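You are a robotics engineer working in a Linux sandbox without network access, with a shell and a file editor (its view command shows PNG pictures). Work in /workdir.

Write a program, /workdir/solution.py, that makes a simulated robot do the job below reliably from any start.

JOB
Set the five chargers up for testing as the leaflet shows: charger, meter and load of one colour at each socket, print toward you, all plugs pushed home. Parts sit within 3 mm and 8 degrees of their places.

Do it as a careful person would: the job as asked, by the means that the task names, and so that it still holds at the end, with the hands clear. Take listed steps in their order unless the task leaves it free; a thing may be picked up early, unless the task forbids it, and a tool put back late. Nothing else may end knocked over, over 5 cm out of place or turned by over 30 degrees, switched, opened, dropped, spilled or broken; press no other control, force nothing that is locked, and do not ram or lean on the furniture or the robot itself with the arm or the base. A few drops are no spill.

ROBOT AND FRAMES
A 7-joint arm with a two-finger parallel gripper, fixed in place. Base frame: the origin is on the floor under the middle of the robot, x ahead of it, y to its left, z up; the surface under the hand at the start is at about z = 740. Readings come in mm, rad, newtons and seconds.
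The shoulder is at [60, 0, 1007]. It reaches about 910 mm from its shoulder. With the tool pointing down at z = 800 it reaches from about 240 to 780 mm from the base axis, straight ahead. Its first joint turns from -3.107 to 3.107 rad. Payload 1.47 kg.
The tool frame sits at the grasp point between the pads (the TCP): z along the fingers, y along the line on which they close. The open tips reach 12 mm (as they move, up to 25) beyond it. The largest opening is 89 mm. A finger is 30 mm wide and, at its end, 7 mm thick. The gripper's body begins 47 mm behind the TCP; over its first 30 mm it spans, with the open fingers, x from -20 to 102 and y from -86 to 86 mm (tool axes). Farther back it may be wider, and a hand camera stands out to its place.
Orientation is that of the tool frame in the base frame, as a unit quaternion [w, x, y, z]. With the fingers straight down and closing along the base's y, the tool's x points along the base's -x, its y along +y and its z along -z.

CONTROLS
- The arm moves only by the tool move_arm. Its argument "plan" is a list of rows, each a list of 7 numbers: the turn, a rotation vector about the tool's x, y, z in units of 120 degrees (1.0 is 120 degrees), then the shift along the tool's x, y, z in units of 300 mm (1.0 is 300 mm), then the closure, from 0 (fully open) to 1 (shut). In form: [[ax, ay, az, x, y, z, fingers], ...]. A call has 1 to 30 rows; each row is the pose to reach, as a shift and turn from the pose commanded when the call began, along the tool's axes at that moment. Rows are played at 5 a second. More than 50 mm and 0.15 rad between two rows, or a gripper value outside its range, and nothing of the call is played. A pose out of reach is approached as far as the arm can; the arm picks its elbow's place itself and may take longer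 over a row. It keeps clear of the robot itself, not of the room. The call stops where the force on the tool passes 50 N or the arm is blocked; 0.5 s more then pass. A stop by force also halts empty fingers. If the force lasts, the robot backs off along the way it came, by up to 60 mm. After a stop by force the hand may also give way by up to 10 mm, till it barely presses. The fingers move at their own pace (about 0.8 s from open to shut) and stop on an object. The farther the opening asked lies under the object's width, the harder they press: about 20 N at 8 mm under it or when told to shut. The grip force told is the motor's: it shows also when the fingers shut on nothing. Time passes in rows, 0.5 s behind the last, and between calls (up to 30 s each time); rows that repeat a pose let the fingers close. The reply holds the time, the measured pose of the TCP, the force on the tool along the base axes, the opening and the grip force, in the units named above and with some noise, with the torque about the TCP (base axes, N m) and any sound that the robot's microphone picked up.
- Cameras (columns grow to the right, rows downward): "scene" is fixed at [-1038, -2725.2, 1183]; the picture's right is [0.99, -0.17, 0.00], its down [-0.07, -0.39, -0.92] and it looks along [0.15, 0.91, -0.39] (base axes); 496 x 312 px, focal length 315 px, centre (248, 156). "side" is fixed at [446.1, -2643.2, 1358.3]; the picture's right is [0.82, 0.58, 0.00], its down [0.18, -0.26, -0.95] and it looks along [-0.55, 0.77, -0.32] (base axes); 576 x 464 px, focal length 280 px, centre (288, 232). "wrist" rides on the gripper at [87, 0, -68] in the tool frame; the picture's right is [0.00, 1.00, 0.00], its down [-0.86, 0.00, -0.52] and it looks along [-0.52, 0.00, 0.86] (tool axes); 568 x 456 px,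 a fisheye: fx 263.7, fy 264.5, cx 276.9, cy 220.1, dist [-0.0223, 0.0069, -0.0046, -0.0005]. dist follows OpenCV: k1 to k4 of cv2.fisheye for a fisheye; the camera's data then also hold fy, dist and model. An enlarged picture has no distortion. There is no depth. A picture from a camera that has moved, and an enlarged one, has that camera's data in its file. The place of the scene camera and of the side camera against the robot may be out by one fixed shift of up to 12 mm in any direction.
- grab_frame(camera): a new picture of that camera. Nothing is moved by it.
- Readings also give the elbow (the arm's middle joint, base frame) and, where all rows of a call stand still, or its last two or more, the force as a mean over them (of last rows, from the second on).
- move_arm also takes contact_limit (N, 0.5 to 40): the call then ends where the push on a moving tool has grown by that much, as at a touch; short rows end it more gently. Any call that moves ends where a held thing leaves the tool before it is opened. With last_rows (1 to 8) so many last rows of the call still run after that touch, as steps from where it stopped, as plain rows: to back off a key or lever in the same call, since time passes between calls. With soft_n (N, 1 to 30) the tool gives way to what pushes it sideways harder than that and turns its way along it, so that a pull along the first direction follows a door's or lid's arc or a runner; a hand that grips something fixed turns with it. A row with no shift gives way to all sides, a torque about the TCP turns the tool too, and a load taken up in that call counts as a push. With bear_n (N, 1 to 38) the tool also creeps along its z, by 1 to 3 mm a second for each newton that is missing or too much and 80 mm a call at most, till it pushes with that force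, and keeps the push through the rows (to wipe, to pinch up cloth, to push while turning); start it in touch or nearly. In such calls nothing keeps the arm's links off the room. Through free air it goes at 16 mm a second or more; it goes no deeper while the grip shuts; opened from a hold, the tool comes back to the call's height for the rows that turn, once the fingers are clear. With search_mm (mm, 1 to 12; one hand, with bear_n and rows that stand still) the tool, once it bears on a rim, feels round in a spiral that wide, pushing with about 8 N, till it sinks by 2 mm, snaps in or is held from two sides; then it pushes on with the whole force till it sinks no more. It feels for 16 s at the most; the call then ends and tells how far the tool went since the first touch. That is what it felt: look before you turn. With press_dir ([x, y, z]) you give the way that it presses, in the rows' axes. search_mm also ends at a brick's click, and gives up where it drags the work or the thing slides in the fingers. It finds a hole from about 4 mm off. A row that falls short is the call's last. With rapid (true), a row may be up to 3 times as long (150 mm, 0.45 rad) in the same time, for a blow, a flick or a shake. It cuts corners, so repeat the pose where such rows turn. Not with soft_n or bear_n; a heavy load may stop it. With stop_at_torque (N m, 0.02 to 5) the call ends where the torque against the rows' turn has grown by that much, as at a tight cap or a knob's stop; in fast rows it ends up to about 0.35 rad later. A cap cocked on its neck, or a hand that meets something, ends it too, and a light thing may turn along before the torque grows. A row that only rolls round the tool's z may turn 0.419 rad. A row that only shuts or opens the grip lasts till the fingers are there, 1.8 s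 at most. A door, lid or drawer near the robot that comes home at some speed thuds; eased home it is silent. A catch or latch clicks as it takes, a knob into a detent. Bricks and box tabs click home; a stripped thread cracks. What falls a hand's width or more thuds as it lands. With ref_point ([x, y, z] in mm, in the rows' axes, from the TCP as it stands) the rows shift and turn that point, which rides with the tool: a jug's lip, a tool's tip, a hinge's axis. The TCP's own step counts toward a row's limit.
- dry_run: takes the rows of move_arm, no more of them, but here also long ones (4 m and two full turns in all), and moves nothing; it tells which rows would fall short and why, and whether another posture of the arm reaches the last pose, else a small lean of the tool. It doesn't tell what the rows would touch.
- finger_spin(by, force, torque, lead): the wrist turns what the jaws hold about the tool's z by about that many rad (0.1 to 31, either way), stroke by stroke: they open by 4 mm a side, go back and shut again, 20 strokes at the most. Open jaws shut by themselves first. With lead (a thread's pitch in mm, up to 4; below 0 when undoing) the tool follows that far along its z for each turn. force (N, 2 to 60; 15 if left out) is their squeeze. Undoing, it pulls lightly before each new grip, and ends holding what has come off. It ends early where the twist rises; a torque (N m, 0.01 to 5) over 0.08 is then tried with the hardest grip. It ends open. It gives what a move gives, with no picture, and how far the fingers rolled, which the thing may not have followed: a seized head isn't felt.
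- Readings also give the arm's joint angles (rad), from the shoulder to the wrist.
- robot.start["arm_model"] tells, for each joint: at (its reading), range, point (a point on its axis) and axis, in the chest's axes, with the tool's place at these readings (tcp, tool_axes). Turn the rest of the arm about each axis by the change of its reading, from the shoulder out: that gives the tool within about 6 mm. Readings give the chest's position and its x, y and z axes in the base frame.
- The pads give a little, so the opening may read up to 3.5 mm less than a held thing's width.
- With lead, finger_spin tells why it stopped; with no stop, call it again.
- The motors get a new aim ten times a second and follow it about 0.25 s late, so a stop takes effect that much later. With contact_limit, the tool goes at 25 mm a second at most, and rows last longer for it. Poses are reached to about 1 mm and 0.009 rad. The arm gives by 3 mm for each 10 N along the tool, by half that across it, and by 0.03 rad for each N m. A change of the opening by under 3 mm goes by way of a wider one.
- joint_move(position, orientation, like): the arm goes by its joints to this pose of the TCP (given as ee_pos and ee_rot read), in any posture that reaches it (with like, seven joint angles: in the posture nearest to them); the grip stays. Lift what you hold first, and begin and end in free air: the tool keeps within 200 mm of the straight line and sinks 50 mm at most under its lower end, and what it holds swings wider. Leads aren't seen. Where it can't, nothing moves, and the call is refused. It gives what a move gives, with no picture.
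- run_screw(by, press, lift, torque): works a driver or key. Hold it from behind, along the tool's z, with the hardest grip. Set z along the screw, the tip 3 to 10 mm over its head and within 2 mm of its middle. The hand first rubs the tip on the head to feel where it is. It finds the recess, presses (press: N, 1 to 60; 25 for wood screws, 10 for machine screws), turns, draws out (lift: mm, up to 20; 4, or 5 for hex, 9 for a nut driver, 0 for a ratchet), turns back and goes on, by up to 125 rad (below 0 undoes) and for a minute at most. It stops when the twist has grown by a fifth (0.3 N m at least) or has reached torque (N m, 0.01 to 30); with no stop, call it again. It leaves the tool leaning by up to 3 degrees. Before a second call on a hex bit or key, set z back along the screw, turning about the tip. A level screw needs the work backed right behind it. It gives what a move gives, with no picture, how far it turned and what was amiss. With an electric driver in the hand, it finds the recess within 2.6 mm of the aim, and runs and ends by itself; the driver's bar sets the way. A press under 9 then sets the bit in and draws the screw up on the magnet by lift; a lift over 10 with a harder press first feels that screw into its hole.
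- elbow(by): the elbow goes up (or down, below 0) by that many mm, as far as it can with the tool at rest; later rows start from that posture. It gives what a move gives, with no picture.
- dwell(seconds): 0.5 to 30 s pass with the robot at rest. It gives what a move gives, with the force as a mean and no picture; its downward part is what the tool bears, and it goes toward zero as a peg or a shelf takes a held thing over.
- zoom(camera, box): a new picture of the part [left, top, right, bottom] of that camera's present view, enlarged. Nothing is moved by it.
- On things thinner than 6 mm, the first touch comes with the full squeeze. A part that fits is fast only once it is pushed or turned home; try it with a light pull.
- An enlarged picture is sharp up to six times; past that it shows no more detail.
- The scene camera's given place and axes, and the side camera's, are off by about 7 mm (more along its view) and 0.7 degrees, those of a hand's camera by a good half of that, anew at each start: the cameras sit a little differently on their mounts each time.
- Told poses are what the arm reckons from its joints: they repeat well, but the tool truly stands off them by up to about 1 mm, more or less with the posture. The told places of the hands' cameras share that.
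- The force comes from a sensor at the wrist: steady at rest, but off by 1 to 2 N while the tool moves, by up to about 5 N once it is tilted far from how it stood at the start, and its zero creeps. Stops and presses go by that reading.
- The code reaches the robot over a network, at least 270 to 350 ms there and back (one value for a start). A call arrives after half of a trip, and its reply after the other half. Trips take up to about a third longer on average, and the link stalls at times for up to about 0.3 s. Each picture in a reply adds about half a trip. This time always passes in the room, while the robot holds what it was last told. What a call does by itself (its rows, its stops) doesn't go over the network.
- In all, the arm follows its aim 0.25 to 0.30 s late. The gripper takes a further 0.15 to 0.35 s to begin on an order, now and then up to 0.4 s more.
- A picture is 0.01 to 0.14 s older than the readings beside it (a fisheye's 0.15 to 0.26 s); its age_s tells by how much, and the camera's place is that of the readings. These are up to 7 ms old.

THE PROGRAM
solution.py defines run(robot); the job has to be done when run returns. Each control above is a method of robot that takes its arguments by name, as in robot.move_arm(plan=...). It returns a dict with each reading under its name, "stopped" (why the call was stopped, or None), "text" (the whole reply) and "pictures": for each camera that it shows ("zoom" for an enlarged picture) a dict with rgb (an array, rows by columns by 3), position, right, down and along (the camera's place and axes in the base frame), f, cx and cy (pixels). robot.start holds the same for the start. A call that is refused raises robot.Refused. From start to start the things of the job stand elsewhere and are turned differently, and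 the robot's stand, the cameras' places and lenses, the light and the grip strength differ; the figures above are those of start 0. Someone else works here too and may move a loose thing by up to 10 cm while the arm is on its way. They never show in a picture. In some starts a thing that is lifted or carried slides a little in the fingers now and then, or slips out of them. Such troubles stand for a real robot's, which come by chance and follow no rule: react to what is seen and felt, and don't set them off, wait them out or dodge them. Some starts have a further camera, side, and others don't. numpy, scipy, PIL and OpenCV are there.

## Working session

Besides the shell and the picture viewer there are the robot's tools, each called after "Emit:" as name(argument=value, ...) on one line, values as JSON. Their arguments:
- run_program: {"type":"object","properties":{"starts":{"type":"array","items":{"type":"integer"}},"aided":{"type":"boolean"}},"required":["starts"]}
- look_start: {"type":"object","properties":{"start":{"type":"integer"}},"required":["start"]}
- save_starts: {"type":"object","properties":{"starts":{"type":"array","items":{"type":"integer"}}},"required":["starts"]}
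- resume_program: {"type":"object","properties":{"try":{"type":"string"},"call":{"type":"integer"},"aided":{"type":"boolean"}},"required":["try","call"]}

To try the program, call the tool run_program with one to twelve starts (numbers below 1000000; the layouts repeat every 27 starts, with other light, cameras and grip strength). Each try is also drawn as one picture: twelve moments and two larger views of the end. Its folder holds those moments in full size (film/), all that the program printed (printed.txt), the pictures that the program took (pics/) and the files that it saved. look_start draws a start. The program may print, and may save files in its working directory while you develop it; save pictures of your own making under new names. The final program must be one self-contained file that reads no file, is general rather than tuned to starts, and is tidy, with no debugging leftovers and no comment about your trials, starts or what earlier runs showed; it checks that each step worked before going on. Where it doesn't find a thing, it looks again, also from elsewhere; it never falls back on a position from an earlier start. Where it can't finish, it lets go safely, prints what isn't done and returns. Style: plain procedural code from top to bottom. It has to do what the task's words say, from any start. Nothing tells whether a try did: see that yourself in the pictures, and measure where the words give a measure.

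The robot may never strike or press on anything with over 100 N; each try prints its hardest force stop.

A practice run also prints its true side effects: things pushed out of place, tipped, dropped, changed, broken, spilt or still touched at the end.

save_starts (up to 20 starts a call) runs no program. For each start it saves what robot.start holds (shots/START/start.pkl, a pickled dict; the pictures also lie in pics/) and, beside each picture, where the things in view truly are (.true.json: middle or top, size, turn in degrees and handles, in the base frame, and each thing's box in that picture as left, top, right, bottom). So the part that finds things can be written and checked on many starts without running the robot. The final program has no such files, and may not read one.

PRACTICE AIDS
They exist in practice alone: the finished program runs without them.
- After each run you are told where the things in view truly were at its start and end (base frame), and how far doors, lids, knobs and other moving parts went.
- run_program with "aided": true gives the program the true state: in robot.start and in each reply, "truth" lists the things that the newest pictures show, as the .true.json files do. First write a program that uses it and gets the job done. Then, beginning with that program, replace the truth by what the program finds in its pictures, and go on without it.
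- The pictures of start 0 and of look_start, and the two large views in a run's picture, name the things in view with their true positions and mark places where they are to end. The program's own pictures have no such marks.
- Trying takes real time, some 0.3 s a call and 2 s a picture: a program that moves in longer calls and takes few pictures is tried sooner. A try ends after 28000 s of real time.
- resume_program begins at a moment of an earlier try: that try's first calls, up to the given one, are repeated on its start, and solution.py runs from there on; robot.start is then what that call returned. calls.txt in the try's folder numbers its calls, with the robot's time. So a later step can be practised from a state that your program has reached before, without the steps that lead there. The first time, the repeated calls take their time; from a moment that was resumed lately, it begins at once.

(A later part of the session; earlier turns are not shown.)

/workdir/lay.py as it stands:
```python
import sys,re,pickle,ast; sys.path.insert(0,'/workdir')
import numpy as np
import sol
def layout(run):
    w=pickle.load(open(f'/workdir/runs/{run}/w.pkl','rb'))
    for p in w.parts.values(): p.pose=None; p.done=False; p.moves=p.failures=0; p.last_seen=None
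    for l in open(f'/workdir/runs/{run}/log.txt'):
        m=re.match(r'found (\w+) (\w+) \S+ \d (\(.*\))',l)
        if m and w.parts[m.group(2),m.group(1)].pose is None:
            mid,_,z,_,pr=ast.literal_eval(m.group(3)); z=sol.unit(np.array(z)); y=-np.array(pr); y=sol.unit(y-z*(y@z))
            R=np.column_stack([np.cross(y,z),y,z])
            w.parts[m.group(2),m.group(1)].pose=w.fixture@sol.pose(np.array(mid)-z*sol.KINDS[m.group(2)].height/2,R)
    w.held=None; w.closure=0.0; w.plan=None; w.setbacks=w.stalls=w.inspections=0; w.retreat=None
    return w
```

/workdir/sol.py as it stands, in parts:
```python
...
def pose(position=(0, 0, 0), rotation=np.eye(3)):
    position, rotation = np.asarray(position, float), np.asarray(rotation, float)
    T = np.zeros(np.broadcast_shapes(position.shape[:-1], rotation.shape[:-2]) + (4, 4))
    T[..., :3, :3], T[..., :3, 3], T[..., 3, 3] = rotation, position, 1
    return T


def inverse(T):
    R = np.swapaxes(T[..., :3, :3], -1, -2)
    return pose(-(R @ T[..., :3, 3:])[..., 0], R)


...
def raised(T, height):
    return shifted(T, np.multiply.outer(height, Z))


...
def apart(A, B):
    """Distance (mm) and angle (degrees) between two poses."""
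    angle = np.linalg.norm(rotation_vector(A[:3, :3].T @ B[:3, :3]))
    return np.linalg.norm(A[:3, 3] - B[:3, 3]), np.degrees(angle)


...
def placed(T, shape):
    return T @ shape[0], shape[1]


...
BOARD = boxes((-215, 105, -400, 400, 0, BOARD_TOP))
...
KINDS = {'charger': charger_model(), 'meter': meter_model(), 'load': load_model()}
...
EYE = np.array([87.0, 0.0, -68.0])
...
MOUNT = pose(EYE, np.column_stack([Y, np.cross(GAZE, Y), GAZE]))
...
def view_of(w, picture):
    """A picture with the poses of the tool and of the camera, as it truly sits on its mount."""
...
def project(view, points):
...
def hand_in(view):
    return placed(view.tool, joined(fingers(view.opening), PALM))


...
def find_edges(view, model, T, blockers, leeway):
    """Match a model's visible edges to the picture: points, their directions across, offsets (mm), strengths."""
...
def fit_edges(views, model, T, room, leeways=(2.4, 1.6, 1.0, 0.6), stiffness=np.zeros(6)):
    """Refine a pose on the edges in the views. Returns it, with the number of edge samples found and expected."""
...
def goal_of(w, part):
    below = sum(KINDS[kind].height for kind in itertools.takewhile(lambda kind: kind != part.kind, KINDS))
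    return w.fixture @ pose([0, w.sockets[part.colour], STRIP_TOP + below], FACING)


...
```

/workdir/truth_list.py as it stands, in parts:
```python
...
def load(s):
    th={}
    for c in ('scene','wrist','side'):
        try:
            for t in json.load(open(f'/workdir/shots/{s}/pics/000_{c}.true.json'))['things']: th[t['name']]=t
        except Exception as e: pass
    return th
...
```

Emit:
resume_program(try="019_start21", call=116, aided=true)

```text
start 21: the program ran to its end; ended at 227 s after 29 calls; force stops 0; side effects: none; picture: runs/028_start21/film.png
truly, at the start (base frame, mm): white wall charger middle [342.0, 603.0, 782.0], turned -45.0 degrees; blue wall charger middle [196.0, 578.0, 769.0], turned 28.0 degrees; red wall charger middle [319.0, 558.0, 760.0], turned 93.0 degrees; green wall charger middle [230.0, 405.0, 760.0], turned 175.0 degrees; yellow wall charger middle [63.0, 606.0, 752.0], turned 48.0 degrees; white usb meter middle [391.0, 320.0, 782.0], turned -45.0 degrees; blue usb meter middle [483.0, 228.0, 782.0], turned -45.0 degrees; red usb meter middle [529.0, 182.0, 782.0], turned -45.0 degrees; green usb meter middle [345.0, 366.0, 782.0], turned -45.0 degrees; yellow usb meter middle [437.0, 274.0, 782.0], turned -45.0 degrees; red test load middle [766.0, 179.0, 776.0], turned -45.0 degrees; green test load middle [786.0, 64.0, 772.0], turned 93.0 degrees; yellow test load middle [615.0, 172.0, 763.0], turned 78.0 degrees; grey test board middle [504.0, 342.0, 754.0], turned -45.0 degrees; black test strip middle [543.0, 380.0, 769.0], turned -45.0 degrees
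truly, at the end (base frame, mm): white wall charger middle [453.0, 471.0, 804.0], turned -45.0 degrees; blue wall charger middle [196.0, 578.0, 769.0], turned 29.0 degrees; red wall charger middle [319.0, 558.0, 760.0], turned 93.0 degrees; green wall charger middle [230.0, 405.0, 760.0], turned 175.0 degrees; white usb meter middle [453.0, 470.0, 856.0], turned -45.0 degrees; blue usb meter middle [483.0, 228.0, 782.0], turned -45.0 degrees; green usb meter middle [345.0, 366.0, 782.0], turned -45.0 degrees; yellow usb meter middle [437.0, 274.0, 782.0], turned -45.0 degrees; white test load middle [453.0, 470.0, 901.0], turned -45.0 degrees; yellow test load middle [615.0, 172.0, 763.0], turned 78.0 degrees; black test strip middle [543.0, 380.0, 769.0], turned -45.0 degrees; grey test board middle [504.0, 342.0, 754.0], turned -45.0 degrees; charger test leaflet middle [660.0, 623.0, 873.0], turned -46.0 degrees
 bear 8 2.0 [ 0.6 -0.6 -0.6] [-0.6 -1.2  7.2] [-0.06  0.   -0.01] : snap, pop
 bear 1 2.0 [ 0.5 -1.5 -0.4] [-0.4  0.   0.8] [ 0.02 -0.12  0.  ] 
grip [0.1 0.2 0.6] [0.6 0.2 0.7] 14.0 : snap
 push 3.0 True [0.1 0.4 0.6] [0.3 0.4 0.6] 14.0 
 push 5.0 True [-0.   0.5  0.6] [0.  0.7 0.6] 14.0 
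 push 8.0 True [-0.1  0.4  0.6] [0.4 0.1 0.8] 14.0 
lift 3 True [-0.2  0.4  0.8] [ 0.6 -0.4  0.1] 14.0 
 push 3.0 True [-0.1  0.5  0.8] [ 0.1 -0.4  0.3] 14.0 
 push 5.0 True [-0.1  0.5  0.8] [ 0.2 -0.1  0.6] 14.0 
 push 8.0 True [-0.2  0.6  0.8] [ 0.4 -0.1  0.6] 14.0 
lift 6 True [-0.   0.4  0.8] [-0.4  0.6  0.3] 14.0 
 push 3.0 True [-0.1  0.4  0.8] [-0.1  0.3  0.5] 14.0 
 push 5.0 True [0.1 0.4 0.8] [-0.6 -0.1  0.9] 14.0 
 push 8.0 True [-0.1  0.5  0.8] [-0.  -0.4  0.6] 14.0 
lift 8 True [-0.1  0.1  0.8] [0.  0.4 0.4] 14.0 
 push 3.0 True [-0.1  0.2  0.8] [0.2 0.4 0.6] 14.0 
 push 5.0 True [-0.   0.5  0.8] [ 1.   2.  -0.1] 14.0 
 push 8.0 True [-0.2  0.2  0.8] [1.2 0.5 0.8] 14.0 
open [-0.4 -1.1  0.4] [ 0.2 -0.5  0.3] 28.4 
[('wall charger', [453.0, 471.0, 804.0], 0), ('usb meter', [453.0, 470.0, 856.0], 0), ('test load', [453.0, 470.0, 901.0], 0)]
real 142 cpu 0 MB 112
```

```bash
cd /workdir && cat truth_list.py; python3 - <<'EOF'
import json,glob,numpy as np
for s in range(27):
    T={}
    for f in glob.glob(f'shots/{s}/pics/*.true.json')+glob.glob(f'shots/{s}/*.true.json'):
        d=json.load(open(f))
        for t in (d if isinstance(d,list) else d.get('things',[])):
            if 'name' in t: T[t['name']]=t
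    st=T.get('black test strip')
    if not st: print(s,'none'); continue
    c=np.array(st['centre'][:2]); y=np.radians(st['yaw']); d=np.array([np.cos(y),np.sin(y)])
    ends=[c+d*k for k in (-128,128)]
    print(s,c,st['yaw'],st['size'],[round(np.linalg.norm(e-[60,0])) for e in ends])
EOF
```

```text
import json, sys, numpy as np
def load(s):
    th={}
    for c in ('scene','wrist','side'):
        try:
            for t in json.load(open(f'/workdir/shots/{s}/pics/000_{c}.true.json'))['things']: th[t['name']]=t
        except Exception as e: pass
    return th
if __name__=='__main__':
  for s in range(40):
    th=load(s)
    out=[]
    for k,v in th.items():
        if 'charger' in k and 'leaf' not in k or 'load' in k or ('meter' in k and (v['tilt']!=0 or v['foot_top_z'][0]!=752)):
            n=k.split(); out.append(f"{n[0][0]}{n[2][0].upper()}:{v['tilt']}/{int(v['foot_top_z'][0]-740)}-{int(v['foot_top_z'][1]-740)}")
    print(s,' '.join(out))
  print(set(k for s in range(40) for k in load(s)))
  print(set(k for s in range(40) for v in load(s).values() for k in v))
  print([v for v in load(1).values() if 'leaf' in v['name'] or 'board' in v['name']])
0 [503. -65.] -90.0 [360.0, 84.0, 42.0] [447, 483]
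1 [ 274. -437.] -135.0 [360.0, 84.0, 42.0] [461, 542]
2 none
3 [ 503. -115.] -90.0 [360.0, 84.0, 42.0] [443, 505]
4 none
5 [402. 380.] -45.0 [360.0, 84.0, 42.0] [534, 520]
6 [402. 451.] -45.0 [360.0, 84.0, 42.0] [597, 563]
7 none
8 none
9 [ 503. -115.] -90.0 [360.0, 84.0, 42.0] [443, 505]
10 none
11 [472. 380.] -45.0 [360.0, 84.0, 42.0] [570, 580]
12 [ 503. -115.] -90.0 [360.0, 84.0, 42.0] [443, 505]
13 none
14 [ 503. -115.] -90.0 [360.0, 84.0, 42.0] [443, 505]
15 [437. 345.] -45.0 [360.0, 84.0, 42.0] [521, 532]
16 none
17 [402. 380.] -45.0 [360.0, 84.0, 42.0] [534, 520]
18 [508. 416.] -45.0 [360.0, 84.0, 42.0] [620, 629]
19 [402. 380.] -45.0 [360.0, 84.0, 42.0] [534, 520]
20 none
21 [543. 380.] -45.0 [360.0, 84.0, 42.0] [613, 642]
22 [508. 345.] -45.0 [360.0, 84.0, 42.0] [563, 596]
23 none
24 [508. 416.] -45.0 [360.0, 84.0, 42.0] [620, 629]
25 [366. 416.] -45.0 [360.0, 84.0, 42.0] [550, 513]
26 none
```

```bash
cd /workdir && python3 - <<'EOF'
import numpy as np
from truth_list import load
for s in (2,4,7,8,10,13,16,20,23,26):
    for k in (s,s+27,s+54):
        th=load(k); st=th.get('black test strip'); b=th.get('grey test board')
        if st:
            c=np.array(st['centre'][:2]); y=np.radians(st['yaw']); d=np.array([np.cos(y),np.sin(y)])
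            print(s,k,c,st['yaw'],[round(np.linalg.norm(c+d*k-[60,0])) for k in (-128,128)]); break
        elif b: print(s,k,'board',b['centre'],b['yaw'])
    else: print(s,'none')
EOF
grep -h "black test strip" -o runs/0*/printed.txt | head -1; ls shots | wc -l
```

```text
2 2 board [363.0, 342.0, 754.0] -45.0
2 56 [402. 380.] -45.0 [534, 520]
4 4 board [469.0, 377.0, 754.0] -45.0
4 31 [508. 416.] -45.0 [620, 629]
7 34 board [398.0, 448.0, 754.0] -45.0
7 none
8 8 board [433.0, 271.0, 754.0] -45.0
8 35 [472. 310.] -45.0 [514, 548]
10 10 board [433.0, 271.0, 754.0] -45.0
10 37 [472. 310.] -45.0 [514, 548]
13 13 board [448.0, -15.0, 754.0] -90.0
13 40 [503. -15.] -90.0 [457, 466]
16 43 [472. 380.] -45.0 [570, 580]
20 47 [508. 274.] -45.0 [511, 569]
23 23 board [398.0, 377.0, 754.0] -45.0
23 none
26 53 [578. 345.] -45.0 [610, 660]
black test strip
60
```

```bash
cd /workdir && grep -h -B1 "REFUSED" runs/01[2-8]_*/trace.txt | grep REFUSED | sed 's/.*\]} //' | sort | uniq -c; grep -h "^refused" runs/018_*/log.txt runs/016_*/log.txt | sed 's/.*\.\s*\[/[/' | cut -c1-200 | head -30; for s in 0 12 21; do echo == $s; grep -v "^  \|^found\|^inspected\|^refused" runs/018_start$s/log.txt | cut -c1-150; done
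```

```text
     99 it found no way there; nothing moved
refused it found no way there; nothing moved [ 0.08  0.32 -0.12  2.08 -1.96 -0.64  1.21] [-0.83 -0.39  1.28  2.48 -1.49  0.07 -1.09]
refused it found no way there; nothing moved [ 0.08  0.32 -0.12  2.08 -1.96 -0.64  1.21] [-0.37 -0.03  0.58  2.28 -1.72 -0.29  0.06]
refused it found no way there; nothing moved [-0.12  0.14  0.21  2.2  -1.82 -0.46  0.61] [-0.37 -0.03  0.58  2.28 -1.72 -0.29  0.06]
refused it found no way there; nothing moved [-0.07  0.11  0.17  2.09 -2.05 -0.5   0.89] [-0.83 -0.39  1.28  2.48 -1.49  0.07 -1.09]
refused it found no way there; nothing moved [-0.07  0.11  0.17  2.09 -2.05 -0.5   0.89] [-0.45 -0.14  0.73  2.28 -1.77 -0.22 -0.1 ]
refused it found no way there; nothing moved [ 0.94  0.48 -0.12  1.57 -0.62  1.37 -1.05] [ 0.06 -0.32 -0.1   2.6   2.32  0.   -2.36]
refused it found no way there; nothing moved [ 1.21 -0.27 -0.71  2.56  2.67 -0.73 -1.92] [ 0.16  0.19  0.05  2.1   0.07  0.69 -0.36]
refused it found no way there; nothing moved [ 1.21 -0.27 -0.71  2.56  2.67 -0.73 -1.92] [ 0.69 -0.04 -0.33  2.33  1.37 -0.02 -1.14]
refused it found no way there; nothing moved [ 0.96 -0.16 -0.54  2.44  2.03 -0.37 -1.54] [ 0.69 -0.04 -0.33  2.33  1.37 -0.02 -1.14]
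refused it found no way there; nothing moved [ 1.06 -0.21 -0.64  2.35  2.21 -0.47 -1.77] [ 0.16  0.19  0.05  2.1   0.07  0.69 -0.36]
refused it found no way there; nothing moved [ 1.06 -0.21 -0.64  2.35  2.21 -0.47 -1.77] [ 0.61 -0.01 -0.3   2.22  1.14  0.11 -1.07]
refused it found no way there; nothing moved [ 0.89 -0.1  -0.52  2.26  1.79 -0.18 -1.54] [ 0.61 -0.01 -0.3   2.22  1.14  0.11 -1.07]
refused it found no way there; nothing moved [ 1.6  -0.28 -1.14  2.12  1.94 -0.41 -1.83] [ 0.16  0.19  0.05  2.1   0.07  0.69 -0.36]
refused it found no way there; nothing moved [ 1.6  -0.28 -1.14  2.12  1.94 -0.41 -1.83] [ 0.88 -0.04 -0.55  2.11  1.01  0.14 -1.1 ]
refused it found no way there; nothing moved [ 1.6  -0.28 -1.14  2.12  1.94 -0.41 -1.83] [ 1.24 -0.16 -0.84  2.12  1.47 -0.13 -1.46]
refused it found no way there; nothing moved [ 1.68 -0.36 -1.17  2.03  2.02 -0.53 -1.97] [ 2.35 -0.55 -1.97  1.9  -0.57  1.09 -2.75]
refused it found no way there; nothing moved [ 1.68 -0.36 -1.17  2.03  2.02 -0.53 -1.97] [ 2.01 -0.45 -1.57  1.96  0.72  0.28 -2.36]
refused it found no way there; nothing moved [ 1.68 -0.36 -1.17  2.03  2.02 -0.53 -1.97] [ 1.84 -0.4  -1.37  1.99  1.37 -0.12 -2.16]
refused it found no way there; nothing moved [ 1.68 -0.36 -1.17  2.03  2.02 -0.53 -1.97] [ 0.98 -0.34 -1.57  2.22 -0.42  0.96 -2.82]
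refused it found no way there; nothing moved [ 1.68 -0.36 -1.17  2.03  2.02 -0.53 -1.97] [ 1.33 -0.35 -1.37  2.12  0.8   0.22 -2.4 ]
refused it found no way there; nothing moved [ 1.68 -0.36 -1.17  2.03  2.02 -0.53 -1.97] [ 1.5  -0.35 -1.27  2.08  1.41 -0.16 -2.18]
refused it found no way there; nothing moved [ 1.68 -0.36 -1.17  2.03  2.02 -0.53 -1.97] [ 1.9  -0.71 -1.79  1.39  0.7   0.48 -2.45]
refused it found no way there; nothing moved [ 1.68 -0.36 -1.17  2.03  2.02 -0.53 -1.97] [ 1.79 -0.53 -1.48  1.71  1.36 -0.03 -2.21]
refused it found no way there; nothing moved [ 1.68 -0.36 -1.17  2.03  2.02 -0.53 -1.97] [ 1.3  -0.57 -1.3   1.65  0.81  0.45 -2.43]
refused it found no way there; nothing moved [ 1.68 -0.36 -1.17  2.03  2.02 -0.53 -1.97] [ 0.86 -0.55 -1.17  2.44 -0.6   1.03 -2.67]
refused it found no way there; nothing moved [ 1.68 -0.36 -1.17  2.03  2.02 -0.53 -1.97] [ 1.27 -0.45 -1.17  2.23  0.71  0.25 -2.32]
refused it found no way there; nothing moved [ 1.68 -0.36 -1.17  2.03  2.02 -0.53 -1.97] [ 1.47 -0.4  -1.17  2.13  1.37 -0.14 -2.14]
refused it found no way there; nothing moved [ 1.97  0.38 -0.65  1.74  1.08  0.7   2.1 ] [ 2.47 -0.01 -0.98  2.24  2.19 -0.54  1.44]
refused it found no way there; nothing moved [ 1.52  0.22 -0.09  2.07  1.44  0.1   2.  ] [ 1.14  0.07  0.39  2.4   1.81 -0.49  1.9 ]
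refused it found no way there; nothing moved [0.73 0.88 0.09 0.96 0.65 1.37 1.4 ] [ 0.13  0.44  0.05  1.89 -1.68 -0.44  1.25]
== 0
calibration 0.11 10 [-0.2  5.1  4. ] 740.2263507262217
leaflet 0.52 [154.  29.   0.] -0.07
369 blue charger -> holder cost 2.9 36.0 50.0 [30, 60]
420 blue charger -> goal cost 0.0 36.0 50.0 [0, 0]
484 yellow charger -> goal cost 2.4 36.0 50.0 [62, 30]
559 green charger -> flat cost 2.2 36.0 50.0 [0, 0]
PRINT Setback: there is no clear way to the green charger.
578 white charger -> holder cost 3.7 36.0 50.0 [40, 50]
PRINT Setback: the white charger could not be brought to a place.
642 white charger -> goal cost 0.0 36.0 50.0 [0, 0]
711 green charger -> flat cost 2.4 36.0 50.0 [10, 10]
766 green charger -> goal cost 2.5 36.0 50.0 [30, 60]
838 red charger -> flat cost 4.8 36.0 50.0 [0, 0]
PRINT Setback: the red charger is not where it was.
891 red charger -> flat cost 6.0 46.0 60.0 [20, 20]
954 red charger -> goal cost 1.8 36.0 50.0 [60, 30]
PRINT Setback: the red charger is not where it was.
1000 red charger -> goal cost 2.1 36.0 50.0 [40, 50]
1073 red meter -> goal cost 0.0 24.0 38.0 [0, 0]
1117 green meter -> goal cost 0.0 24.0 38.0 [0, 0]
1162 blue meter -> goal cost 0.0 24.0 38.0 [0, 0]
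1204 yellow meter -> goal cost 0.0 24.0 38.0 [0, 0]
1248 white meter -> goal cost 0.0 24.0 38.0 [0, 0]
1293 red load -> goal cost 0.1 28.0 42.0 [0, 0]
1341 green load -> goal cost 0.1 28.0 42.0 [0, 0]
1389 blue load -> goal cost 0.1 28.0 42.0 [0, 0]
1434 yellow load -> goal cost 0.1 28.0 42.0 [0, 0]
1484 white load -> goal cost 0.1 28.0 42.0 [0, 0]
PRINT All five stacks are set up.
== 12
calibration 0.11 10 [-3.3 -0.3  1.7] 740.066127231221
leaflet 0.51 [191.  25.   0.] 0.07
384 red charger -> goal cost 0.9 36.0 50.0 [50, 10]
463 green charger -> flat cost 2.1 36.0 50.0 [11, 10]
PRINT Setback: the hand is hemmed in.
PRINT Setback: the green charger could not be brought to a place.
PRINT Setback: the green charger could not be brought to a place.
PRINT Setback: the green charger could not be brought to a place.
577 blue charger -> holder cost 4.2 36.0 50.0 [30, 60]
629 blue charger -> goal cost 0.0 36.0 50.0 [0, 0]
707 white charger -> flat cost 1.9 36.0 50.0 [1, 0]
772 white charger -> holder cost 2.7 36.0 50.0 [30, 60]
823 white charger -> goal cost 0.0 36.0 50.0 [0, 0]
894 green charger -> flat cost 2.4 36.0 50.0 [10, 0]
952 green charger -> goal cost 2.6 36.0 50.0 [30, 60]
1030 yellow charger -> flat cost 4.4 36.0 50.0 [50, 50]
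1099 yellow charger -> goal cost 3.2 36.0 50.0 [30, 60]
1176 red meter -> goal cost 0.0 24.0 38.0 [0, 0]
1220 green meter -> goal cost 0.0 24.0 38.0 [0, 0]
1269 blue meter -> goal cost 0.0 24.0 38.0 [0, 0]
1318 yellow meter -> goal cost 0.0 24.0 38.0 [0, 0]
1367 white meter -> goal cost 0.0 24.0 38.0 [0, 0]
1416 red load -> goal cost 0.1 28.0 42.0 [1, 0]
1462 green load -> goal cost 0.1 28.0 42.0 [0, 0]
1509 blue load -> goal cost 0.1 28.0 42.0 [1, 0]
1554 yellow load -> goal cost 0.1 28.0 42.0 [1, 0]
1602 white load -> goal cost 0.1 28.0 42.0 [1, 0]
PRINT All five stacks are set up.
== 21
calibration 0.21 10 [ 3.  -3.  -5.5] 740.6539170433675
leaflet 0.54 [152.  88.   0.] 0.0
nothing at [  5. 124.  67.] None
400 white charger -> goal cost 0.0 36.0 50.0 [0, 0]
464 red charger -> goal cost 2.9 36.0 50.0 [30, 60]
536 green charger -> holder cost 5.3 36.0 50.0 [50, 40]
604 green charger -> goal cost 0.0 36.0 50.0 [0, 0]
677 yellow charger -> flat cost 2.1 36.0 50.0 [1, 0]
744 yellow charger -> goal cost 2.4 36.0 50.0 [40, 50]
823 blue charger -> flat cost 5.6 46.0 60.0 [21, 20]
892 blue charger -> holder cost 3.2 36.0 50.0 [30, 60]
936 blue charger -> goal cost 0.0 36.0 50.0 [0, 0]
PRINT Setback: a move was stopped: stopped in row 4: the force on the tool changed by as much as was asked; the commanded pose now lies on the row's l
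1036 red meter -> goal cost 0.0 24.0 38.0 [0, 0]
1083 green meter -> goal cost 0.0 24.0 38.0 [1, 0]
1129 blue meter -> goal cost 0.0 24.0 38.0 [0, 0]
1174 yellow meter -> goal cost 0.0 24.0 38.0 [0, 0]
1223 white meter -> goal cost 0.0 24.0 38.0 [0, 0]
1270 red load -> goal cost 0.1 28.0 42.0 [10, 10]
1318 green load -> goal cost 0.4 30.0 44.0 [10, 10]
1369 blue load -> goal cost 0.1 28.0 42.0 [0, 0]
PRINT Setback: the blue load could not be brought to a place.
PRINT Setback: the blue load could not be brought to a place.
PRINT Setback: the blue load could not be brought to a place.
PRINT Setback: the blue load could not be brought to a place.
1470 white load -> goal cost 0.1 28.0 42.0 [0, 0]
1523 blue load -> goal cost 0.4 30.0 44.0 [10, 10]
stalled ['yellow load']
stalled ['yellow load']
stalled ['yellow load']
stalled ['yellow load']
PRINT Not done: yellow load.
```

```bash
cd /workdir && grep -n -A22 "blue load -> goal cost 0.1" runs/018_start21/trace.txt | cut -c1-220 | head -50; ls runs/018_start21/pics | tail -5; cat mont.py
```

```text
1131:# 1369 blue load -> goal cost 0.1 28.0 42.0 [0, 0]
1132-718 1370.8 move_arm {'rows': 4, 'to': [0.0, 0.0, 0.0, 0.53]} [594.0, 340.0, 970.9] [0.034, 0.919, 0.384, -0.078]  [0.1, 0.5, 0.1] 42.5  
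1133-719 1372.6 joint_move {'like': [0.57, 0.38, 0.02, 1.2, -0.04, 1.64, -0.2]} [528.4, 302.3, 1079.1] [0.023, 0.921, 0.386, -0.039] [0.548, 0.387, 0.054, 1.196, -0.051, 1.646, -0.194] [-0.2, 0.1, 0.5] 42.5  
1134-720 1376.3 joint_move {'like': [-0.25, 0.5, 0.36, 1.71, -0.2, 0.96, -2.67]} [639.8, 30.8, 859.1] [0.0, 0.145, 0.989, 0.005] [-0.246, 0.503, 0.349, 1.714, -0.192, 0.958, -2.676] [0.0, -0.1, 0.1] 42.5  
1135-721 1377.7 dwell {'seconds': 0.5} [639.8, 30.4, 859.3] [0.0, 0.146, 0.989, 0.005]  [-0.1, 0.0, 0.0] 42.5  
1136-722 None zoom {'camera': 'wrist', 'box': [200, 149, 344, 293]} None None  None None  
1137-#   second look 0.97 191 0.4 0.5 ink 0.7
1138-724 1380.4 move_arm {'contact_limit': 5.0, 'rows': 3, 'to': [0.2, -0.3, 14.9, 0.53]} [639.9, 30.0, 844.3] [0.005, 0.146, 0.989, 0.0]  [0.2, -0.3, 0.3] 42.5  
1139-725 1383.5 move_arm {'contact_limit': 5.0, 'rows': 5, 'to': [0.6, 0.5, 44.9, 0.53]} [639.4, 30.9, 799.5] [0.004, 0.144, 0.99, 0.002]  [0.3, 0.3, 0.5] 42.5  
1140-726 1385.5 move_arm {'rows': 4, 'to': [0.0, 0.0, 0.0, 1.0]} [639.5, 30.8, 799.5] [0.004, 0.144, 0.99, 0.002]  [-0.1, -0.1, 0.8] 28.1  
1141-#   gripped 28.1 28 [-0.1 -0.1  0.8]
1142-727 1387.8 move_arm {'contact_limit': 12.0, 'rows': 4, 'to': [-0.2, 0.1, -25.0, 1.0]} [639.4, 30.7, 824.1] [0.005, 0.144, 0.99, 0.003]  [0.5, 0.0, 0.3] 28.1  
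1143-      TRUE blue test load (639.0, 31.0, 772.0, 73.0, 0) -> (640.0, 31.0, 797.0, 74.0, 0)
1144-728 1389.6 move_arm {'rows': 5, 'to': [-0.3, 0.3, -35.0, 1.0]} [639.2, 30.7, 858.9] [0.004, 0.144, 0.99, 0.003]  [0.2, 0.3, 0.2] 28.1  
1145-      TRUE blue test load (640.0, 31.0, 797.0, 74.0, 0) -> (639.0, 31.0, 831.0, 74.0, 0)
1146-729 1391.2 joint_move {'like': [-0.13, 0.38, 0.22, 1.58, -0.08, 1.18, -2.75]} [639.5, 30.5, 958.8] [0.005, 0.144, 0.99, 0.002] [-0.141, 0.38, 0.234, 1.581, -0.091, 1.182, -2.744] [0.1, 0.1, 0.6] 28.1  
1147-      TRUE blue test load (639.0, 31.0, 831.0, 74.0, 0) -> (640.0, 31.0, 931.0, 74.0, 0)
1148-730 1395.3 joint_move {'like': [0.78, 0.5, -0.01, 1.16, 0.01, 1.48, -0.02]} [498.9, 425.6, 1037.2] [0.0, 0.923, 0.384, 0.001] [0.745, 0.501, 0.037, 1.162, -0.017, 1.477, -0.01] [0.0, -0.2, 0.1] 28.1  
1149-      TRUE blue test load (640.0, 31.0, 931.0, 74.0, 0) -> (498.0, 426.0, 1006.0, -45.0, 1)
1150-731 1396.5 joint_move {'like': [0.78, 0.49, -0.01, 1.32, 0.01, 1.33, -0.02]} [498.6, 425.3, 987.7] [-0.001, 0.923, 0.384, 0.002] [0.74, 0.487, 0.04, 1.328, -0.019, 1.325, -0.009] [0.1, 0.1, 0.0] 28.1  
1151-      TRUE blue test load (498.0, 426.0, 1006.0, -45.0, 1) -> (498.0, 425.0, 956.0, -45.0, 1)
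1152-732 1399.0 move_arm {'contact_limit': 5.0, 'rows': 5, 'to': [0.7, 0.2, 32.2, 1.0]} [499.4, 425.8, 955.0] [0.0, 0.925, 0.38, 0.0]  [0.0, 0.1, 0.3] 28.1  
1153-      TRUE blue test load (498.0, 425.0, 956.0, -45.0, 1) -> (499.0, 426.0, 924.0, -45.0, 1)
950_scene.png
954_zoom.json
954_zoom.png
955_scene.json
955_scene.png
import cv2,numpy as np,sys
def mont(files,out,cols=3,size=568,flip=False):
    ims=[]
    for f in files:
        im=cv2.imread(f) if isinstance(f,str) else f
        if flip: im=im[::-1,::-1]
        s=size/max(im.shape[:2]); im=cv2.resize(im,None,fx=s,fy=s,interpolation=cv2.INTER_AREA if s<1 else cv2.INTER_CUBIC)
        c=np.zeros((size,size,3),np.uint8); c[:im.shape[0],:im.shape[1]]=im[:size,:size]
        if isinstance(f,str): cv2.putText(c,f.split('/')[-1][:-4],(4,18),0,.55,(0,255,255),1)
        ims.append(c)
    while len(ims)%cols: ims.append(ims[0]*0)
    cv2.imwrite(out,np.vstack([np.hstack(ims[i:i+cols]) for i in range(0,len(ims),cols)]))
if __name__=='__main__':
    mont(sys.argv[4:],sys.argv[1],int(sys.argv[2]),int(sys.argv[3]))
```

```bash
cd /workdir && grep -n -B4 "second look 0.11\|second look 0.27" runs/018_start0/trace.txt | cut -c1-200; ls runs/018_start0/pics | grep -c png; grep -c "zoom\|grab_frame" runs/018_start0/calls.txt
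```

```text
619-434 854.9 joint_move {'like': [0.49, -0.25, -0.02, 2.48, -0.01, 0.9, 1.63]} [394.3, 166.8, 906.0] [-0.003, 0.835, -0.55, 0.003] [0.447, -0.246, 0.017, 2.487, 0.002, 0.895, 1.627] [-0.2, -0.1, 0.0]
620-435 856.3 joint_move {'like': [0.5, -0.15, -0.03, 2.55, -0.01, 0.73, 1.63]} [394.3, 166.6, 856.1] [-0.002, 0.835, -0.55, 0.002] [0.44, -0.147, 0.023, 2.553, 0.002, 0.73, 1.627] [-0.2, -0.3, -0.3] 
621-436 857.5 dwell {'seconds': 0.5} [394.3, 166.5, 856.2] [-0.003, 0.835, -0.55, 0.002]  [-0.2, -0.2, -0.2] 50.4  
622-437 None zoom {'camera': 'wrist', 'box': [203, 127, 348, 271]} None None  None None  
623:#   second look 0.27 120 0.3 0.6 ink 1.0
--
687-      TRUE red wall charger (572.0, 295.0, 760.0, 30.0, 90) -> (569.0, 294.0, 760.0, 30.0, 90)
688-489 964.5 dwell {'seconds': 0.5} [533.8, 362.2, 807.0] [0.25, 0.751, -0.432, 0.433]  [-0.3, 0.1, -0.6] 50.4  
689-      TRUE red wall charger (569.0, 294.0, 760.0, 30.0, 90) -> (542.0, 291.0, 760.0, 30.0, 90)
690-490 None zoom {'camera': 'wrist', 'box': [202, 141, 351, 289]} None None  None None  
691:#   second look 0.11 122 0.1 0.2 ink 0.3
195
192
```

```bash
cd /workdir && sed -n '612,640p;680,700p' runs/018_start0/trace.txt | cut -c1-170; sed -n '1153,1175p' runs/018_start21/trace.txt | cut -c1-200
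```

```text
      TRUE blue wall charger (503.0, -1.0, 803.0, -90.0, 0) -> (503.0, -1.0, 804.0, -90.0, 0)
      TRUE yellow wall charger (503.0, -193.0, 803.0, -90.0, 0) -> (503.0, -193.0, 804.0, -90.0, 0)
#    press 1.5 {'soft_n': 2.1} [ 1.7 -0.1  2.1] [-0.04 -0.04  0.02] False 835
#   pressed green True [-4.7  1.  -0.3] [ 1.7 -0.1  2.1]
432 838.5 move_arm {'contact_limit': 5.0, 'rows': 7, 'to': [-1.6, -0.6, -60.0, 1.0]} [497.5, -128.1, 919.3] [-0.006, 1.0, 0.0, -0.014]  [0.0, -0.1, -0.5] 0.0  
# 838 red charger -> flat cost 4.8 36.0 50.0 [0, 0]
433 851.6 move_arm {'rows': 4, 'to': [0.0, 0.0, 0.0, 0.44]} [497.4, -128.1, 919.2] [-0.006, 1.0, 0.0, -0.014]  [-0.2, -0.1, -0.5] 50.4  
434 854.9 joint_move {'like': [0.49, -0.25, -0.02, 2.48, -0.01, 0.9, 1.63]} [394.3, 166.8, 906.0] [-0.003, 0.835, -0.55, 0.003] [0.447, -0.246, 0.017, 2.487, 0.002, 0.895
435 856.3 joint_move {'like': [0.5, -0.15, -0.03, 2.55, -0.01, 0.73, 1.63]} [394.3, 166.6, 856.1] [-0.002, 0.835, -0.55, 0.002] [0.44, -0.147, 0.023, 2.553, 0.002, 0.73, 
436 857.5 dwell {'seconds': 0.5} [394.3, 166.5, 856.2] [-0.003, 0.835, -0.55, 0.002]  [-0.2, -0.2, -0.2] 50.4  
437 None zoom {'camera': 'wrist', 'box': [203, 127, 348, 271]} None None  None None  
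#   second look 0.27 120 0.3 0.6 ink 1.0
# PRINT Setback: the red charger is not where it was.
439 860.1 move_arm {'rows': 4, 'to': [0.0, -0.2, -30.0, 0.44]} [394.2, 166.2, 886.4] [-0.003, 0.835, -0.55, 0.002]  [0.0, -0.3, -0.3] 50.4  
440 862.3 move_arm {'rows': 4, 'to': [0.0, 0.0, 0.0, 0.0]} [394.2, 166.2, 886.3] [-0.003, 0.835, -0.55, 0.002]  [-0.3, -0.2, -0.3] 88.8  
441 864.8 joint_move {'like': [0.87, -0.59, 0.01, 2.74, -0.65, 0.77, 0.56]} [339.5, 225.0, 953.9] [0.118, 0.897, 0.351, 0.242] [0.853, -0.59, 0.024, 2.74, -0.637, 0.763, 
442 866.0 dwell {'seconds': 0.5} [339.5, 225.1, 953.9] [0.118, 0.897, 0.351, 0.242]  [-0.3, -0.3, -0.3] 88.8  
443 None grab_frame {'camera': 'wrist'} None None  None None  
444 870.1 joint_move {'like': [-0.02, -0.55, 0.66, 2.48, 0.03, 1.18, 2.67]} [336.2, 162.5, 962.2] [-0.026, -0.477, 0.866, -0.15] [-0.033, -0.553, 0.667, 2.477, 0.037, 1.1
445 871.3 dwell {'seconds': 0.5} [336.2, 162.5, 962.2] [-0.027, -0.478, 0.865, -0.149]  [-0.3, 0.2, -0.3] 88.8  
446 None grab_frame {'camera': 'wrist'} None None  None None  
447 874.6 joint_move {'like': [-0.36, 0.05, 0.77, 1.98, -0.14, 1.41, 1.94]} [445.9, 135.7, 961.6] [0.151, 0.73, -0.667, -0.009] [-0.284, 0.042, 0.695, 1.988, -0.133, 1.40
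448 875.9 dwell {'seconds': 0.5} [445.9, 135.7, 961.7] [0.151, 0.73, -0.667, -0.009]  [-0.3, -0.1, -0.3] 88.8  
449 None grab_frame {'camera': 'wrist'} None None  None None  
450 878.7 joint_move {'like': [-0.16, -0.57, 0.65, 2.81, 0.54, 0.68, 2.75]} [358.3, 138.0, 875.5] [0.093, -0.211, 0.973, 0.019] [-0.166, -0.581, 0.661, 2.812, 0.555, 0.68
451 880.0 dwell {'seconds': 0.5} [358.4, 138.1, 875.4] [0.092, -0.212, 0.973, 0.019]  [-0.1, -0.1, -0.5] 88.8  
452 None zoom {'camera': 'wrist', 'box': [202, 140, 349, 287]} None None  None None  
454 885.5 joint_move {'like': [0.61, -0.34, 0.1, 2.76, -0.58, 0.57, -0.33]} [360.2, 198.1, 871.1] [0.173, 0.716, 0.668, 0.101] [0.581, -0.34, 0.129, 2.758, -0.567, 0.569,
455 886.8 dwell {'seconds': 0.5} [360.2, 198.0, 871.2] [0.173, 0.717, 0.668, 0.101]  [-0.4, 0.3, -0.6] 88.8  
483 950.5 move_arm {'rows': 4, 'to': [0.0, 0.0, 0.0, 0.32]} [566.6, 302.7, 791.4] [-0.175, -0.252, 0.95, -0.048]  [-0.1, -0.1, -0.7] 60.3  
484 954.2 move_arm {'contact_limit': 5.0, 'rows': 6, 'to': [0.0, 0.0, -60.0, 0.32]} [585.4, 313.3, 847.1] [-0.175, -0.252, 0.95, -0.048]  [-0.2, 0.1, -0.7] 60.3  
# 954 red charger -> goal cost 1.8 36.0 50.0 [60, 30]
485 957.4 move_arm {'rows': 4, 'to': [0.0, 0.0, 0.0, 0.44]} [585.4, 313.2, 847.2] [-0.175, -0.252, 0.95, -0.048]  [0.1, 0.1, -1.0] 50.4  
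486 959.0 joint_move {'like': [0.78, 1.21, -1.04, 0.51, 0.87, 2.0, 2.94]} [585.3, 313.2, 897.3] [-0.175, -0.254, 0.95, -0.048] [0.777, 1.196, -0.988, 0.536, 0.819, 1.981,
487 962.0 joint_move {'like': [1.02, 0.85, -0.05, 1.21, -0.86, 1.67, 2.21]} [533.2, 362.7, 906.7] [0.25, 0.752, -0.432, 0.431] [1.033, 0.85, -0.072, 1.208, -0.846, 1.656,
488 963.2 joint_move {'like': [1.01, 1.01, -0.05, 1.2, -0.86, 1.56, 2.32]} [533.6, 362.3, 807.3] [0.252, 0.75, -0.432, 0.433] [1.028, 1.018, -0.077, 1.192, -0.834, 1.557,
      TRUE red wall charger (572.0, 295.0, 760.0, 30.0, 90) -> (569.0, 294.0, 760.0, 30.0, 90)
489 964.5 dwell {'seconds': 0.5} [533.8, 362.2, 807.0] [0.25, 0.751, -0.432, 0.433]  [-0.3, 0.1, -0.6] 50.4  
      TRUE red wall charger (569.0, 294.0, 760.0, 30.0, 90) -> (542.0, 291.0, 760.0, 30.0, 90)
490 None zoom {'camera': 'wrist', 'box': [202, 141, 351, 289]} None None  None None  
#   second look 0.11 122 0.1 0.2 ink 0.3
# PRINT Setback: the red charger is not where it was.
492 967.1 move_arm {'rows': 4, 'to': [26.0, 0.0, -15.0, 0.44]} [533.9, 361.3, 836.8] [0.25, 0.751, -0.432, 0.433]  [-0.4, -0.1, -0.7] 50.4  
493 969.3 move_arm {'rows': 4, 'to': [0.0, 0.0, 0.0, 0.0]} [534.0, 361.4, 836.8] [0.25, 0.751, -0.432, 0.433]  [-0.4, 0.0, -0.4] 88.8  
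494 970.7 joint_move {'like': [1.08, 0.88, -0.15, 1.22, -0.8, 1.61, 2.21]} [534.2, 360.7, 887.1] [0.251, 0.75, -0.432, 0.432] [1.084, 0.878, -0.161, 1.227, -0.789, 1.602,
495 972.8 joint_move {'like': [0.91, 0.32, 0.06, 1.86, -0.95, 1.06, 1.36]} [499.3, 379.3, 943.8] [0.185, 0.923, 0.06, 0.333] [0.937, 0.316, 0.023, 1.861, -0.937, 1.049, 1
496 974.1 dwell {'seconds': 0.5} [499.4, 379.5, 943.7] [0.185, 0.923, 0.059, 0.333]  [-0.2, 0.2, -0.7] 88.8  
497 None grab_frame {'camera': 'wrist'} None None  None None  
498 977.1 joint_move {'like': [0.86, 0.15, -0.05, 1.98, -0.63, 1.06, 2.63]} [487.7, 297.5, 955.1] [-0.023, 0.707, -0.653, 0.271] [0.892, 0.143, -0.084, 1.984, -0.628, 1.0
499 978.4 dwell {'seconds': 0.5} [487.5, 297.7, 954.7] [-0.023, 0.708, -0.652, 0.271]  [-0.2, 0.0, -0.4] 88.8  
      TRUE blue test load (498.0, 425.0, 956.0, -45.0, 1) -> (499.0, 426.0, 924.0, -45.0, 1)
733 None zoom {'camera': 'wrist', 'box': [183, 197, 357, 371]} None None  None None  
#   in hand 0.63 [-0.14  4.13 -6.64] [25.9  0.   0. ] ink 1.0
735 1402.5 move_arm {'contact_limit': 5.0, 'rows': 4, 'to': [0.0, 0.0, -25.0, 1.0]} [499.8, 425.8, 979.7] [0.0, 0.925, 0.38, 0.0]  [0.4, 0.5, 0.4] 28.1  
      TRUE blue test load (499.0, 426.0, 924.0, -45.0, 1) -> (499.0, 426.0, 948.0, -45.0, 1)
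736 1407.0 joint_move {'like': [0.16, -0.31, 0.66, 2.62, 0.51, 0.35, 2.75]} [379.0, 306.8, 915.9] [0.208, -0.374, 0.9, 0.085] [0.159, -0.307, 0.658, 2.628, 0.504, 0.339, 2.749] [0.0, 0.5, 0.1] 28.1  
      TRUE blue test load (499.0, 426.0, 948.0, -45.0, 1) -> (388.0, 316.0, 888.0, 135.0, 25)
737 1408.2 joint_move {'like': [0.01, -0.15, 0.84, 2.67, 0.54, 0.15, 2.71]} [380.0, 307.7, 866.3] [0.208, -0.374, 0.9, 0.085] [0.01, -0.148, 0.845, 2.667, 0.527, 0.138, 2.721] [0.4, 0.4, 0.2] 28.1  
      TRUE blue test load (388.0, 316.0, 888.0, 135.0, 25) -> (389.0, 317.0, 839.0, 135.0, 25)
738 1410.7 move_arm {'contact_limit': 5.0, 'rows': 5, 'to': [14.1, 0.1, 28.1, 1.0]} [378.7, 306.8, 834.9] [0.205, -0.374, 0.9, 0.086]  [0.2, 0.2, 0.2] 28.1  
      TRUE blue test load (389.0, 317.0, 839.0, 135.0, 25) -> (387.0, 317.0, 807.0, 135.0, 25)
739 None zoom {'camera': 'wrist', 'box': [189, 197, 352, 360]} None None  None None  
#   in hand 0.67 [-0.07 -2.99  2.41] [-9.7 -0.   0. ] ink 1.0
741 1414.2 move_arm {'contact_limit': 5.0, 'rows': 4, 'to': [-10.8, 0.0, -22.5, 1.0]} [379.1, 307.6, 860.3] [0.205, -0.374, 0.9, 0.086]  [0.2, 0.5, 0.1] 28.1  
      TRUE blue test load (387.0, 317.0, 807.0, 135.0, 25) -> (388.0, 317.0, 832.0, 135.0, 25)
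# PRINT Setback: the blue load could not be brought to a place.
742 1415.9 move_arm {'rows': 4, 'to': [-13.0, 0.0, -27.0, 1.0]} [379.4, 307.4, 890.4] [0.205, -0.374, 0.9, 0.086]  [-0.2, -0.2, 0.6] 28.1  
      TRUE blue test load (388.0, 317.0, 832.0, 135.0, 25) -> (388.0, 317.0, 862.0, 135.0, 25)
# PRINT Setback: the blue load could not be brought to a place.
743 1417.8 move_arm {'rows': 4, 'to': [-13.0, 0.0, -27.0, 1.0]} [379.3, 306.9, 920.1] [0.205, -0.374, 0.9, 0.086]  [-0.2, 0.1, 0.2] 28.1  
      TRUE blue test load (388.0, 317.0, 862.0, 135.0, 25) -> (388.0, 316.0, 892.0, 135.0, 25)
# PRINT Setback: the blue load could not be brought to a place.
744 1419.7 move_arm {'rows': 4, 'to': [-13.0, 0.0, -27.0, 1.0]} [379.1, 306.5, 950.2] [0.205, -0.374, 0.9, 0.086]  [0.2, -0.4, 0.2] 28.1  
```

```bash
cd /workdir && ls runs/018_start0/pics | grep zoom.png | awk -F_ '$1>425 && $1<500' | tr '\n' ' '; ls runs/018_start21/pics | grep zoom.png | awk -F_ '$1>715 && $1<770' | tr '\n' ' '
```

```text
427_zoom.png 438_zoom.png 451_zoom.png 462_zoom.png 470_zoom.png 487_zoom.png 719_zoom.png 731_zoom.png 745_zoom.png 757_zoom.png 
```

```bash
cd /workdir && grep -n "zoom" runs/018_start21/calls.txt | awk '$2>1370 && $2<1530' | head; ls runs/018_start21/pics | grep zoom.png | tail -32 | tr '\n' ' '; cat runs/018_start21/pics/731_zoom.json | head -30
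```

```text
722:722 1378.0 s zoom
733:733 1399.3 s zoom
739:739 1411.0 s zoom
764:764 1456.3 s zoom
769:769 1463.1 s zoom
774:774 1470.5 s zoom
781:781 1483.1 s zoom
792:792 1504.9 s zoom
599_zoom.png 614_zoom.png 625_zoom.png 640_zoom.png 651_zoom.png 666_zoom.png 677_zoom.png 692_zoom.png 704_zoom.png 719_zoom.png 731_zoom.png 745_zoom.png 757_zoom.png 771_zoom.png 782_zoom.png 788_zoom.png 814_zoom.png 819_zoom.png 824_zoom.png 831_zoom.png 842_zoom.png 857_zoom.png 868_zoom.png 891_zoom.png 897_zoom.png 902_zoom.png 917_zoom.png 923_zoom.png 928_zoom.png 943_zoom.png 949_zoom.png 954_zoom.png {"position": [595.2, 430.2, 1038.8], "right": [0.7066, -0.7076, 0.0003], "down": [-0.6605, -0.6593, 0.3594], "along": [-0.2541, -0.2541, -0.9332], "f": 719.9, "cx": 308.6, "cy": 63.5, "age_s": 0.175}
```

```bash
cd /workdir && P=runs/018_start21/pics; python3 mont.py v/a.png 3 480 $P/731_zoom.png $P/757_zoom.png $P/782_zoom.png $P/788_zoom.png $P/842_zoom.png $P/868_zoom.png; grep "in hand" runs/018_start*/log.txt | cut -d: -f2 | awk '{printf "%s ",$3}'
```

```text
0.97 0.96 0.82 1.0 1.0 0.74 0.73 0.72 0.87 0.98 0.96 1.0 0.97 0.89 0.88 0.88 0.84 0.92 0.74 0.93 0.91 0.92 0.86 0.84 0.92 0.86 0.98 0.97 0.96 0.86 0.94 0.97 0.93 0.88 0.97 0.98 0.94 0.99 0.98 0.92 0.8 0.91 0.86 0.89 0.92 0.84 0.9 0.87 0.83 0.88 0.91 0.97 0.97 0.91 0.93 0.86 0.81 0.91 0.91 0.93 0.91 0.94 0.91 0.65 0.68 0.7 0.73 0.95 0.85 0.79 0.89 0.9 0.83 0.83 0.63 0.67 0.72 0.93 
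```

View /workdir/v/a.png

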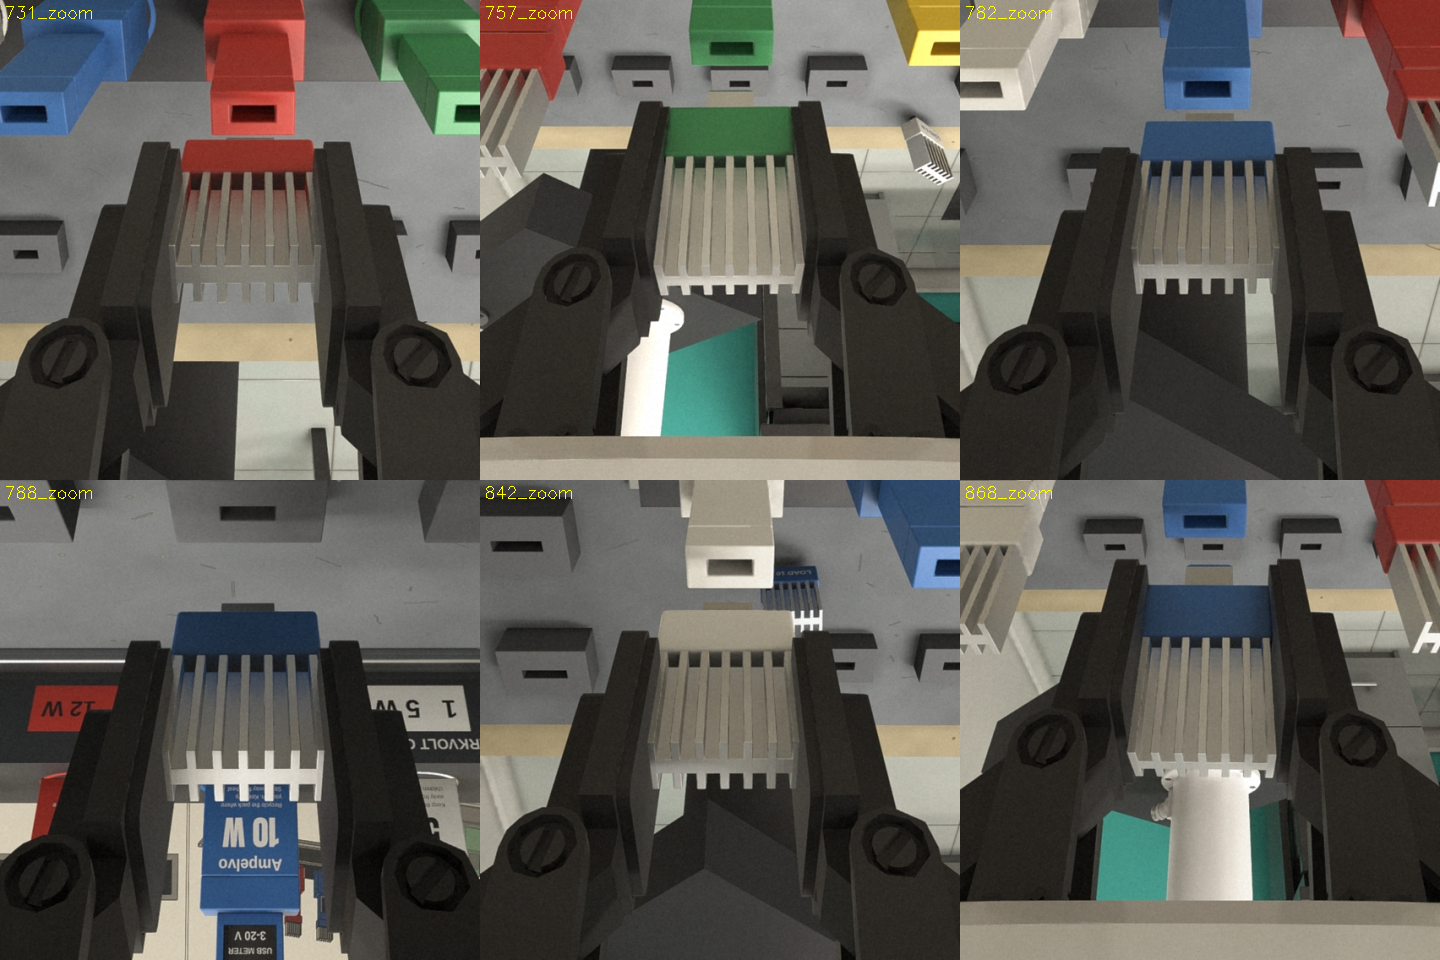

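```bash
cd /workdir && cat > t23.py <<'EOF'
import lay,sol,json,cv2,numpy as np,mont
from sol import *
w=lay.layout('018_start21')
def view(n,opening,run='018_start21'):
    d=json.load(open(f'runs/{run}/pics/{n}_zoom.json')); d['rgb']=cv2.imread(f'runs/{run}/pics/{n}_zoom.png')[...,::-1]
    U,_,V=np.linalg.svd(np.column_stack([d['right'],d['down'],d['along']])); R=U@V@MOUNT[:3,:3].T
    w.tool=pose(np.array(d['position'])-R@EYE,R); w.opening=opening
    return view_of(w,d)
def draw(v,model,T,room):
    im=np.ascontiguousarray(v.rgb[...,::-1]).astype(np.uint8); im=cv2.resize(im,None,fx=2,fy=2,interpolation=cv2.INTER_CUBIC)
    pts,ac,off,st=find_edges(v,model,T,hand_in(v),0.6)
    for p,o,s in zip(project(v,pts),off,st):
        cv2.circle(im,tuple(int(x) for x in p*2+1),2,(0,255,0) if s>0.5 and abs(o)<0.4 else (0,255,255) if s>0.1 and abs(o)<0.4 else (0,0,255),-1)
    return im[180:800,250:870]
if __name__=='__main__':
    ims=[]
    for n,col in ((782,'blue'),(842,'white'),(731,'red')):
        v=view(n,28); p=w.parts['load',col]; m=KINDS['load']; room=placed(w.fixture,BOARD)
        T=raised(goal_of(w,p),28)
        T2,f,e=fit_edges([v],m,T,room,stiffness=np.r_[0.2,0.2,0.2,0.2,1000,1000]); print(f/e,e,(inverse(T)@T2)[:3,3].round(1),apart(T,T2))
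        ims.append(draw(v,m,T2,room))
    cv2.imwrite('v/a.png',np.hstack(ims))
EOF
python3 t23.py
```

```text
0.5214641417685424 178 [ 0.9  1.8 -0.7] (np.float64(2.1348315071779917), np.float64(4.903004008395604))
0.7101502930437313 179 [ 0.8 -1.3  0.4] (np.float64(1.5750061559085307), np.float64(0.5413176973657786))
0.8884041094192681 178 [ 0.6 -0.9  0.1] (np.float64(1.1116870327880022), np.float64(0.4273524463400136))
```

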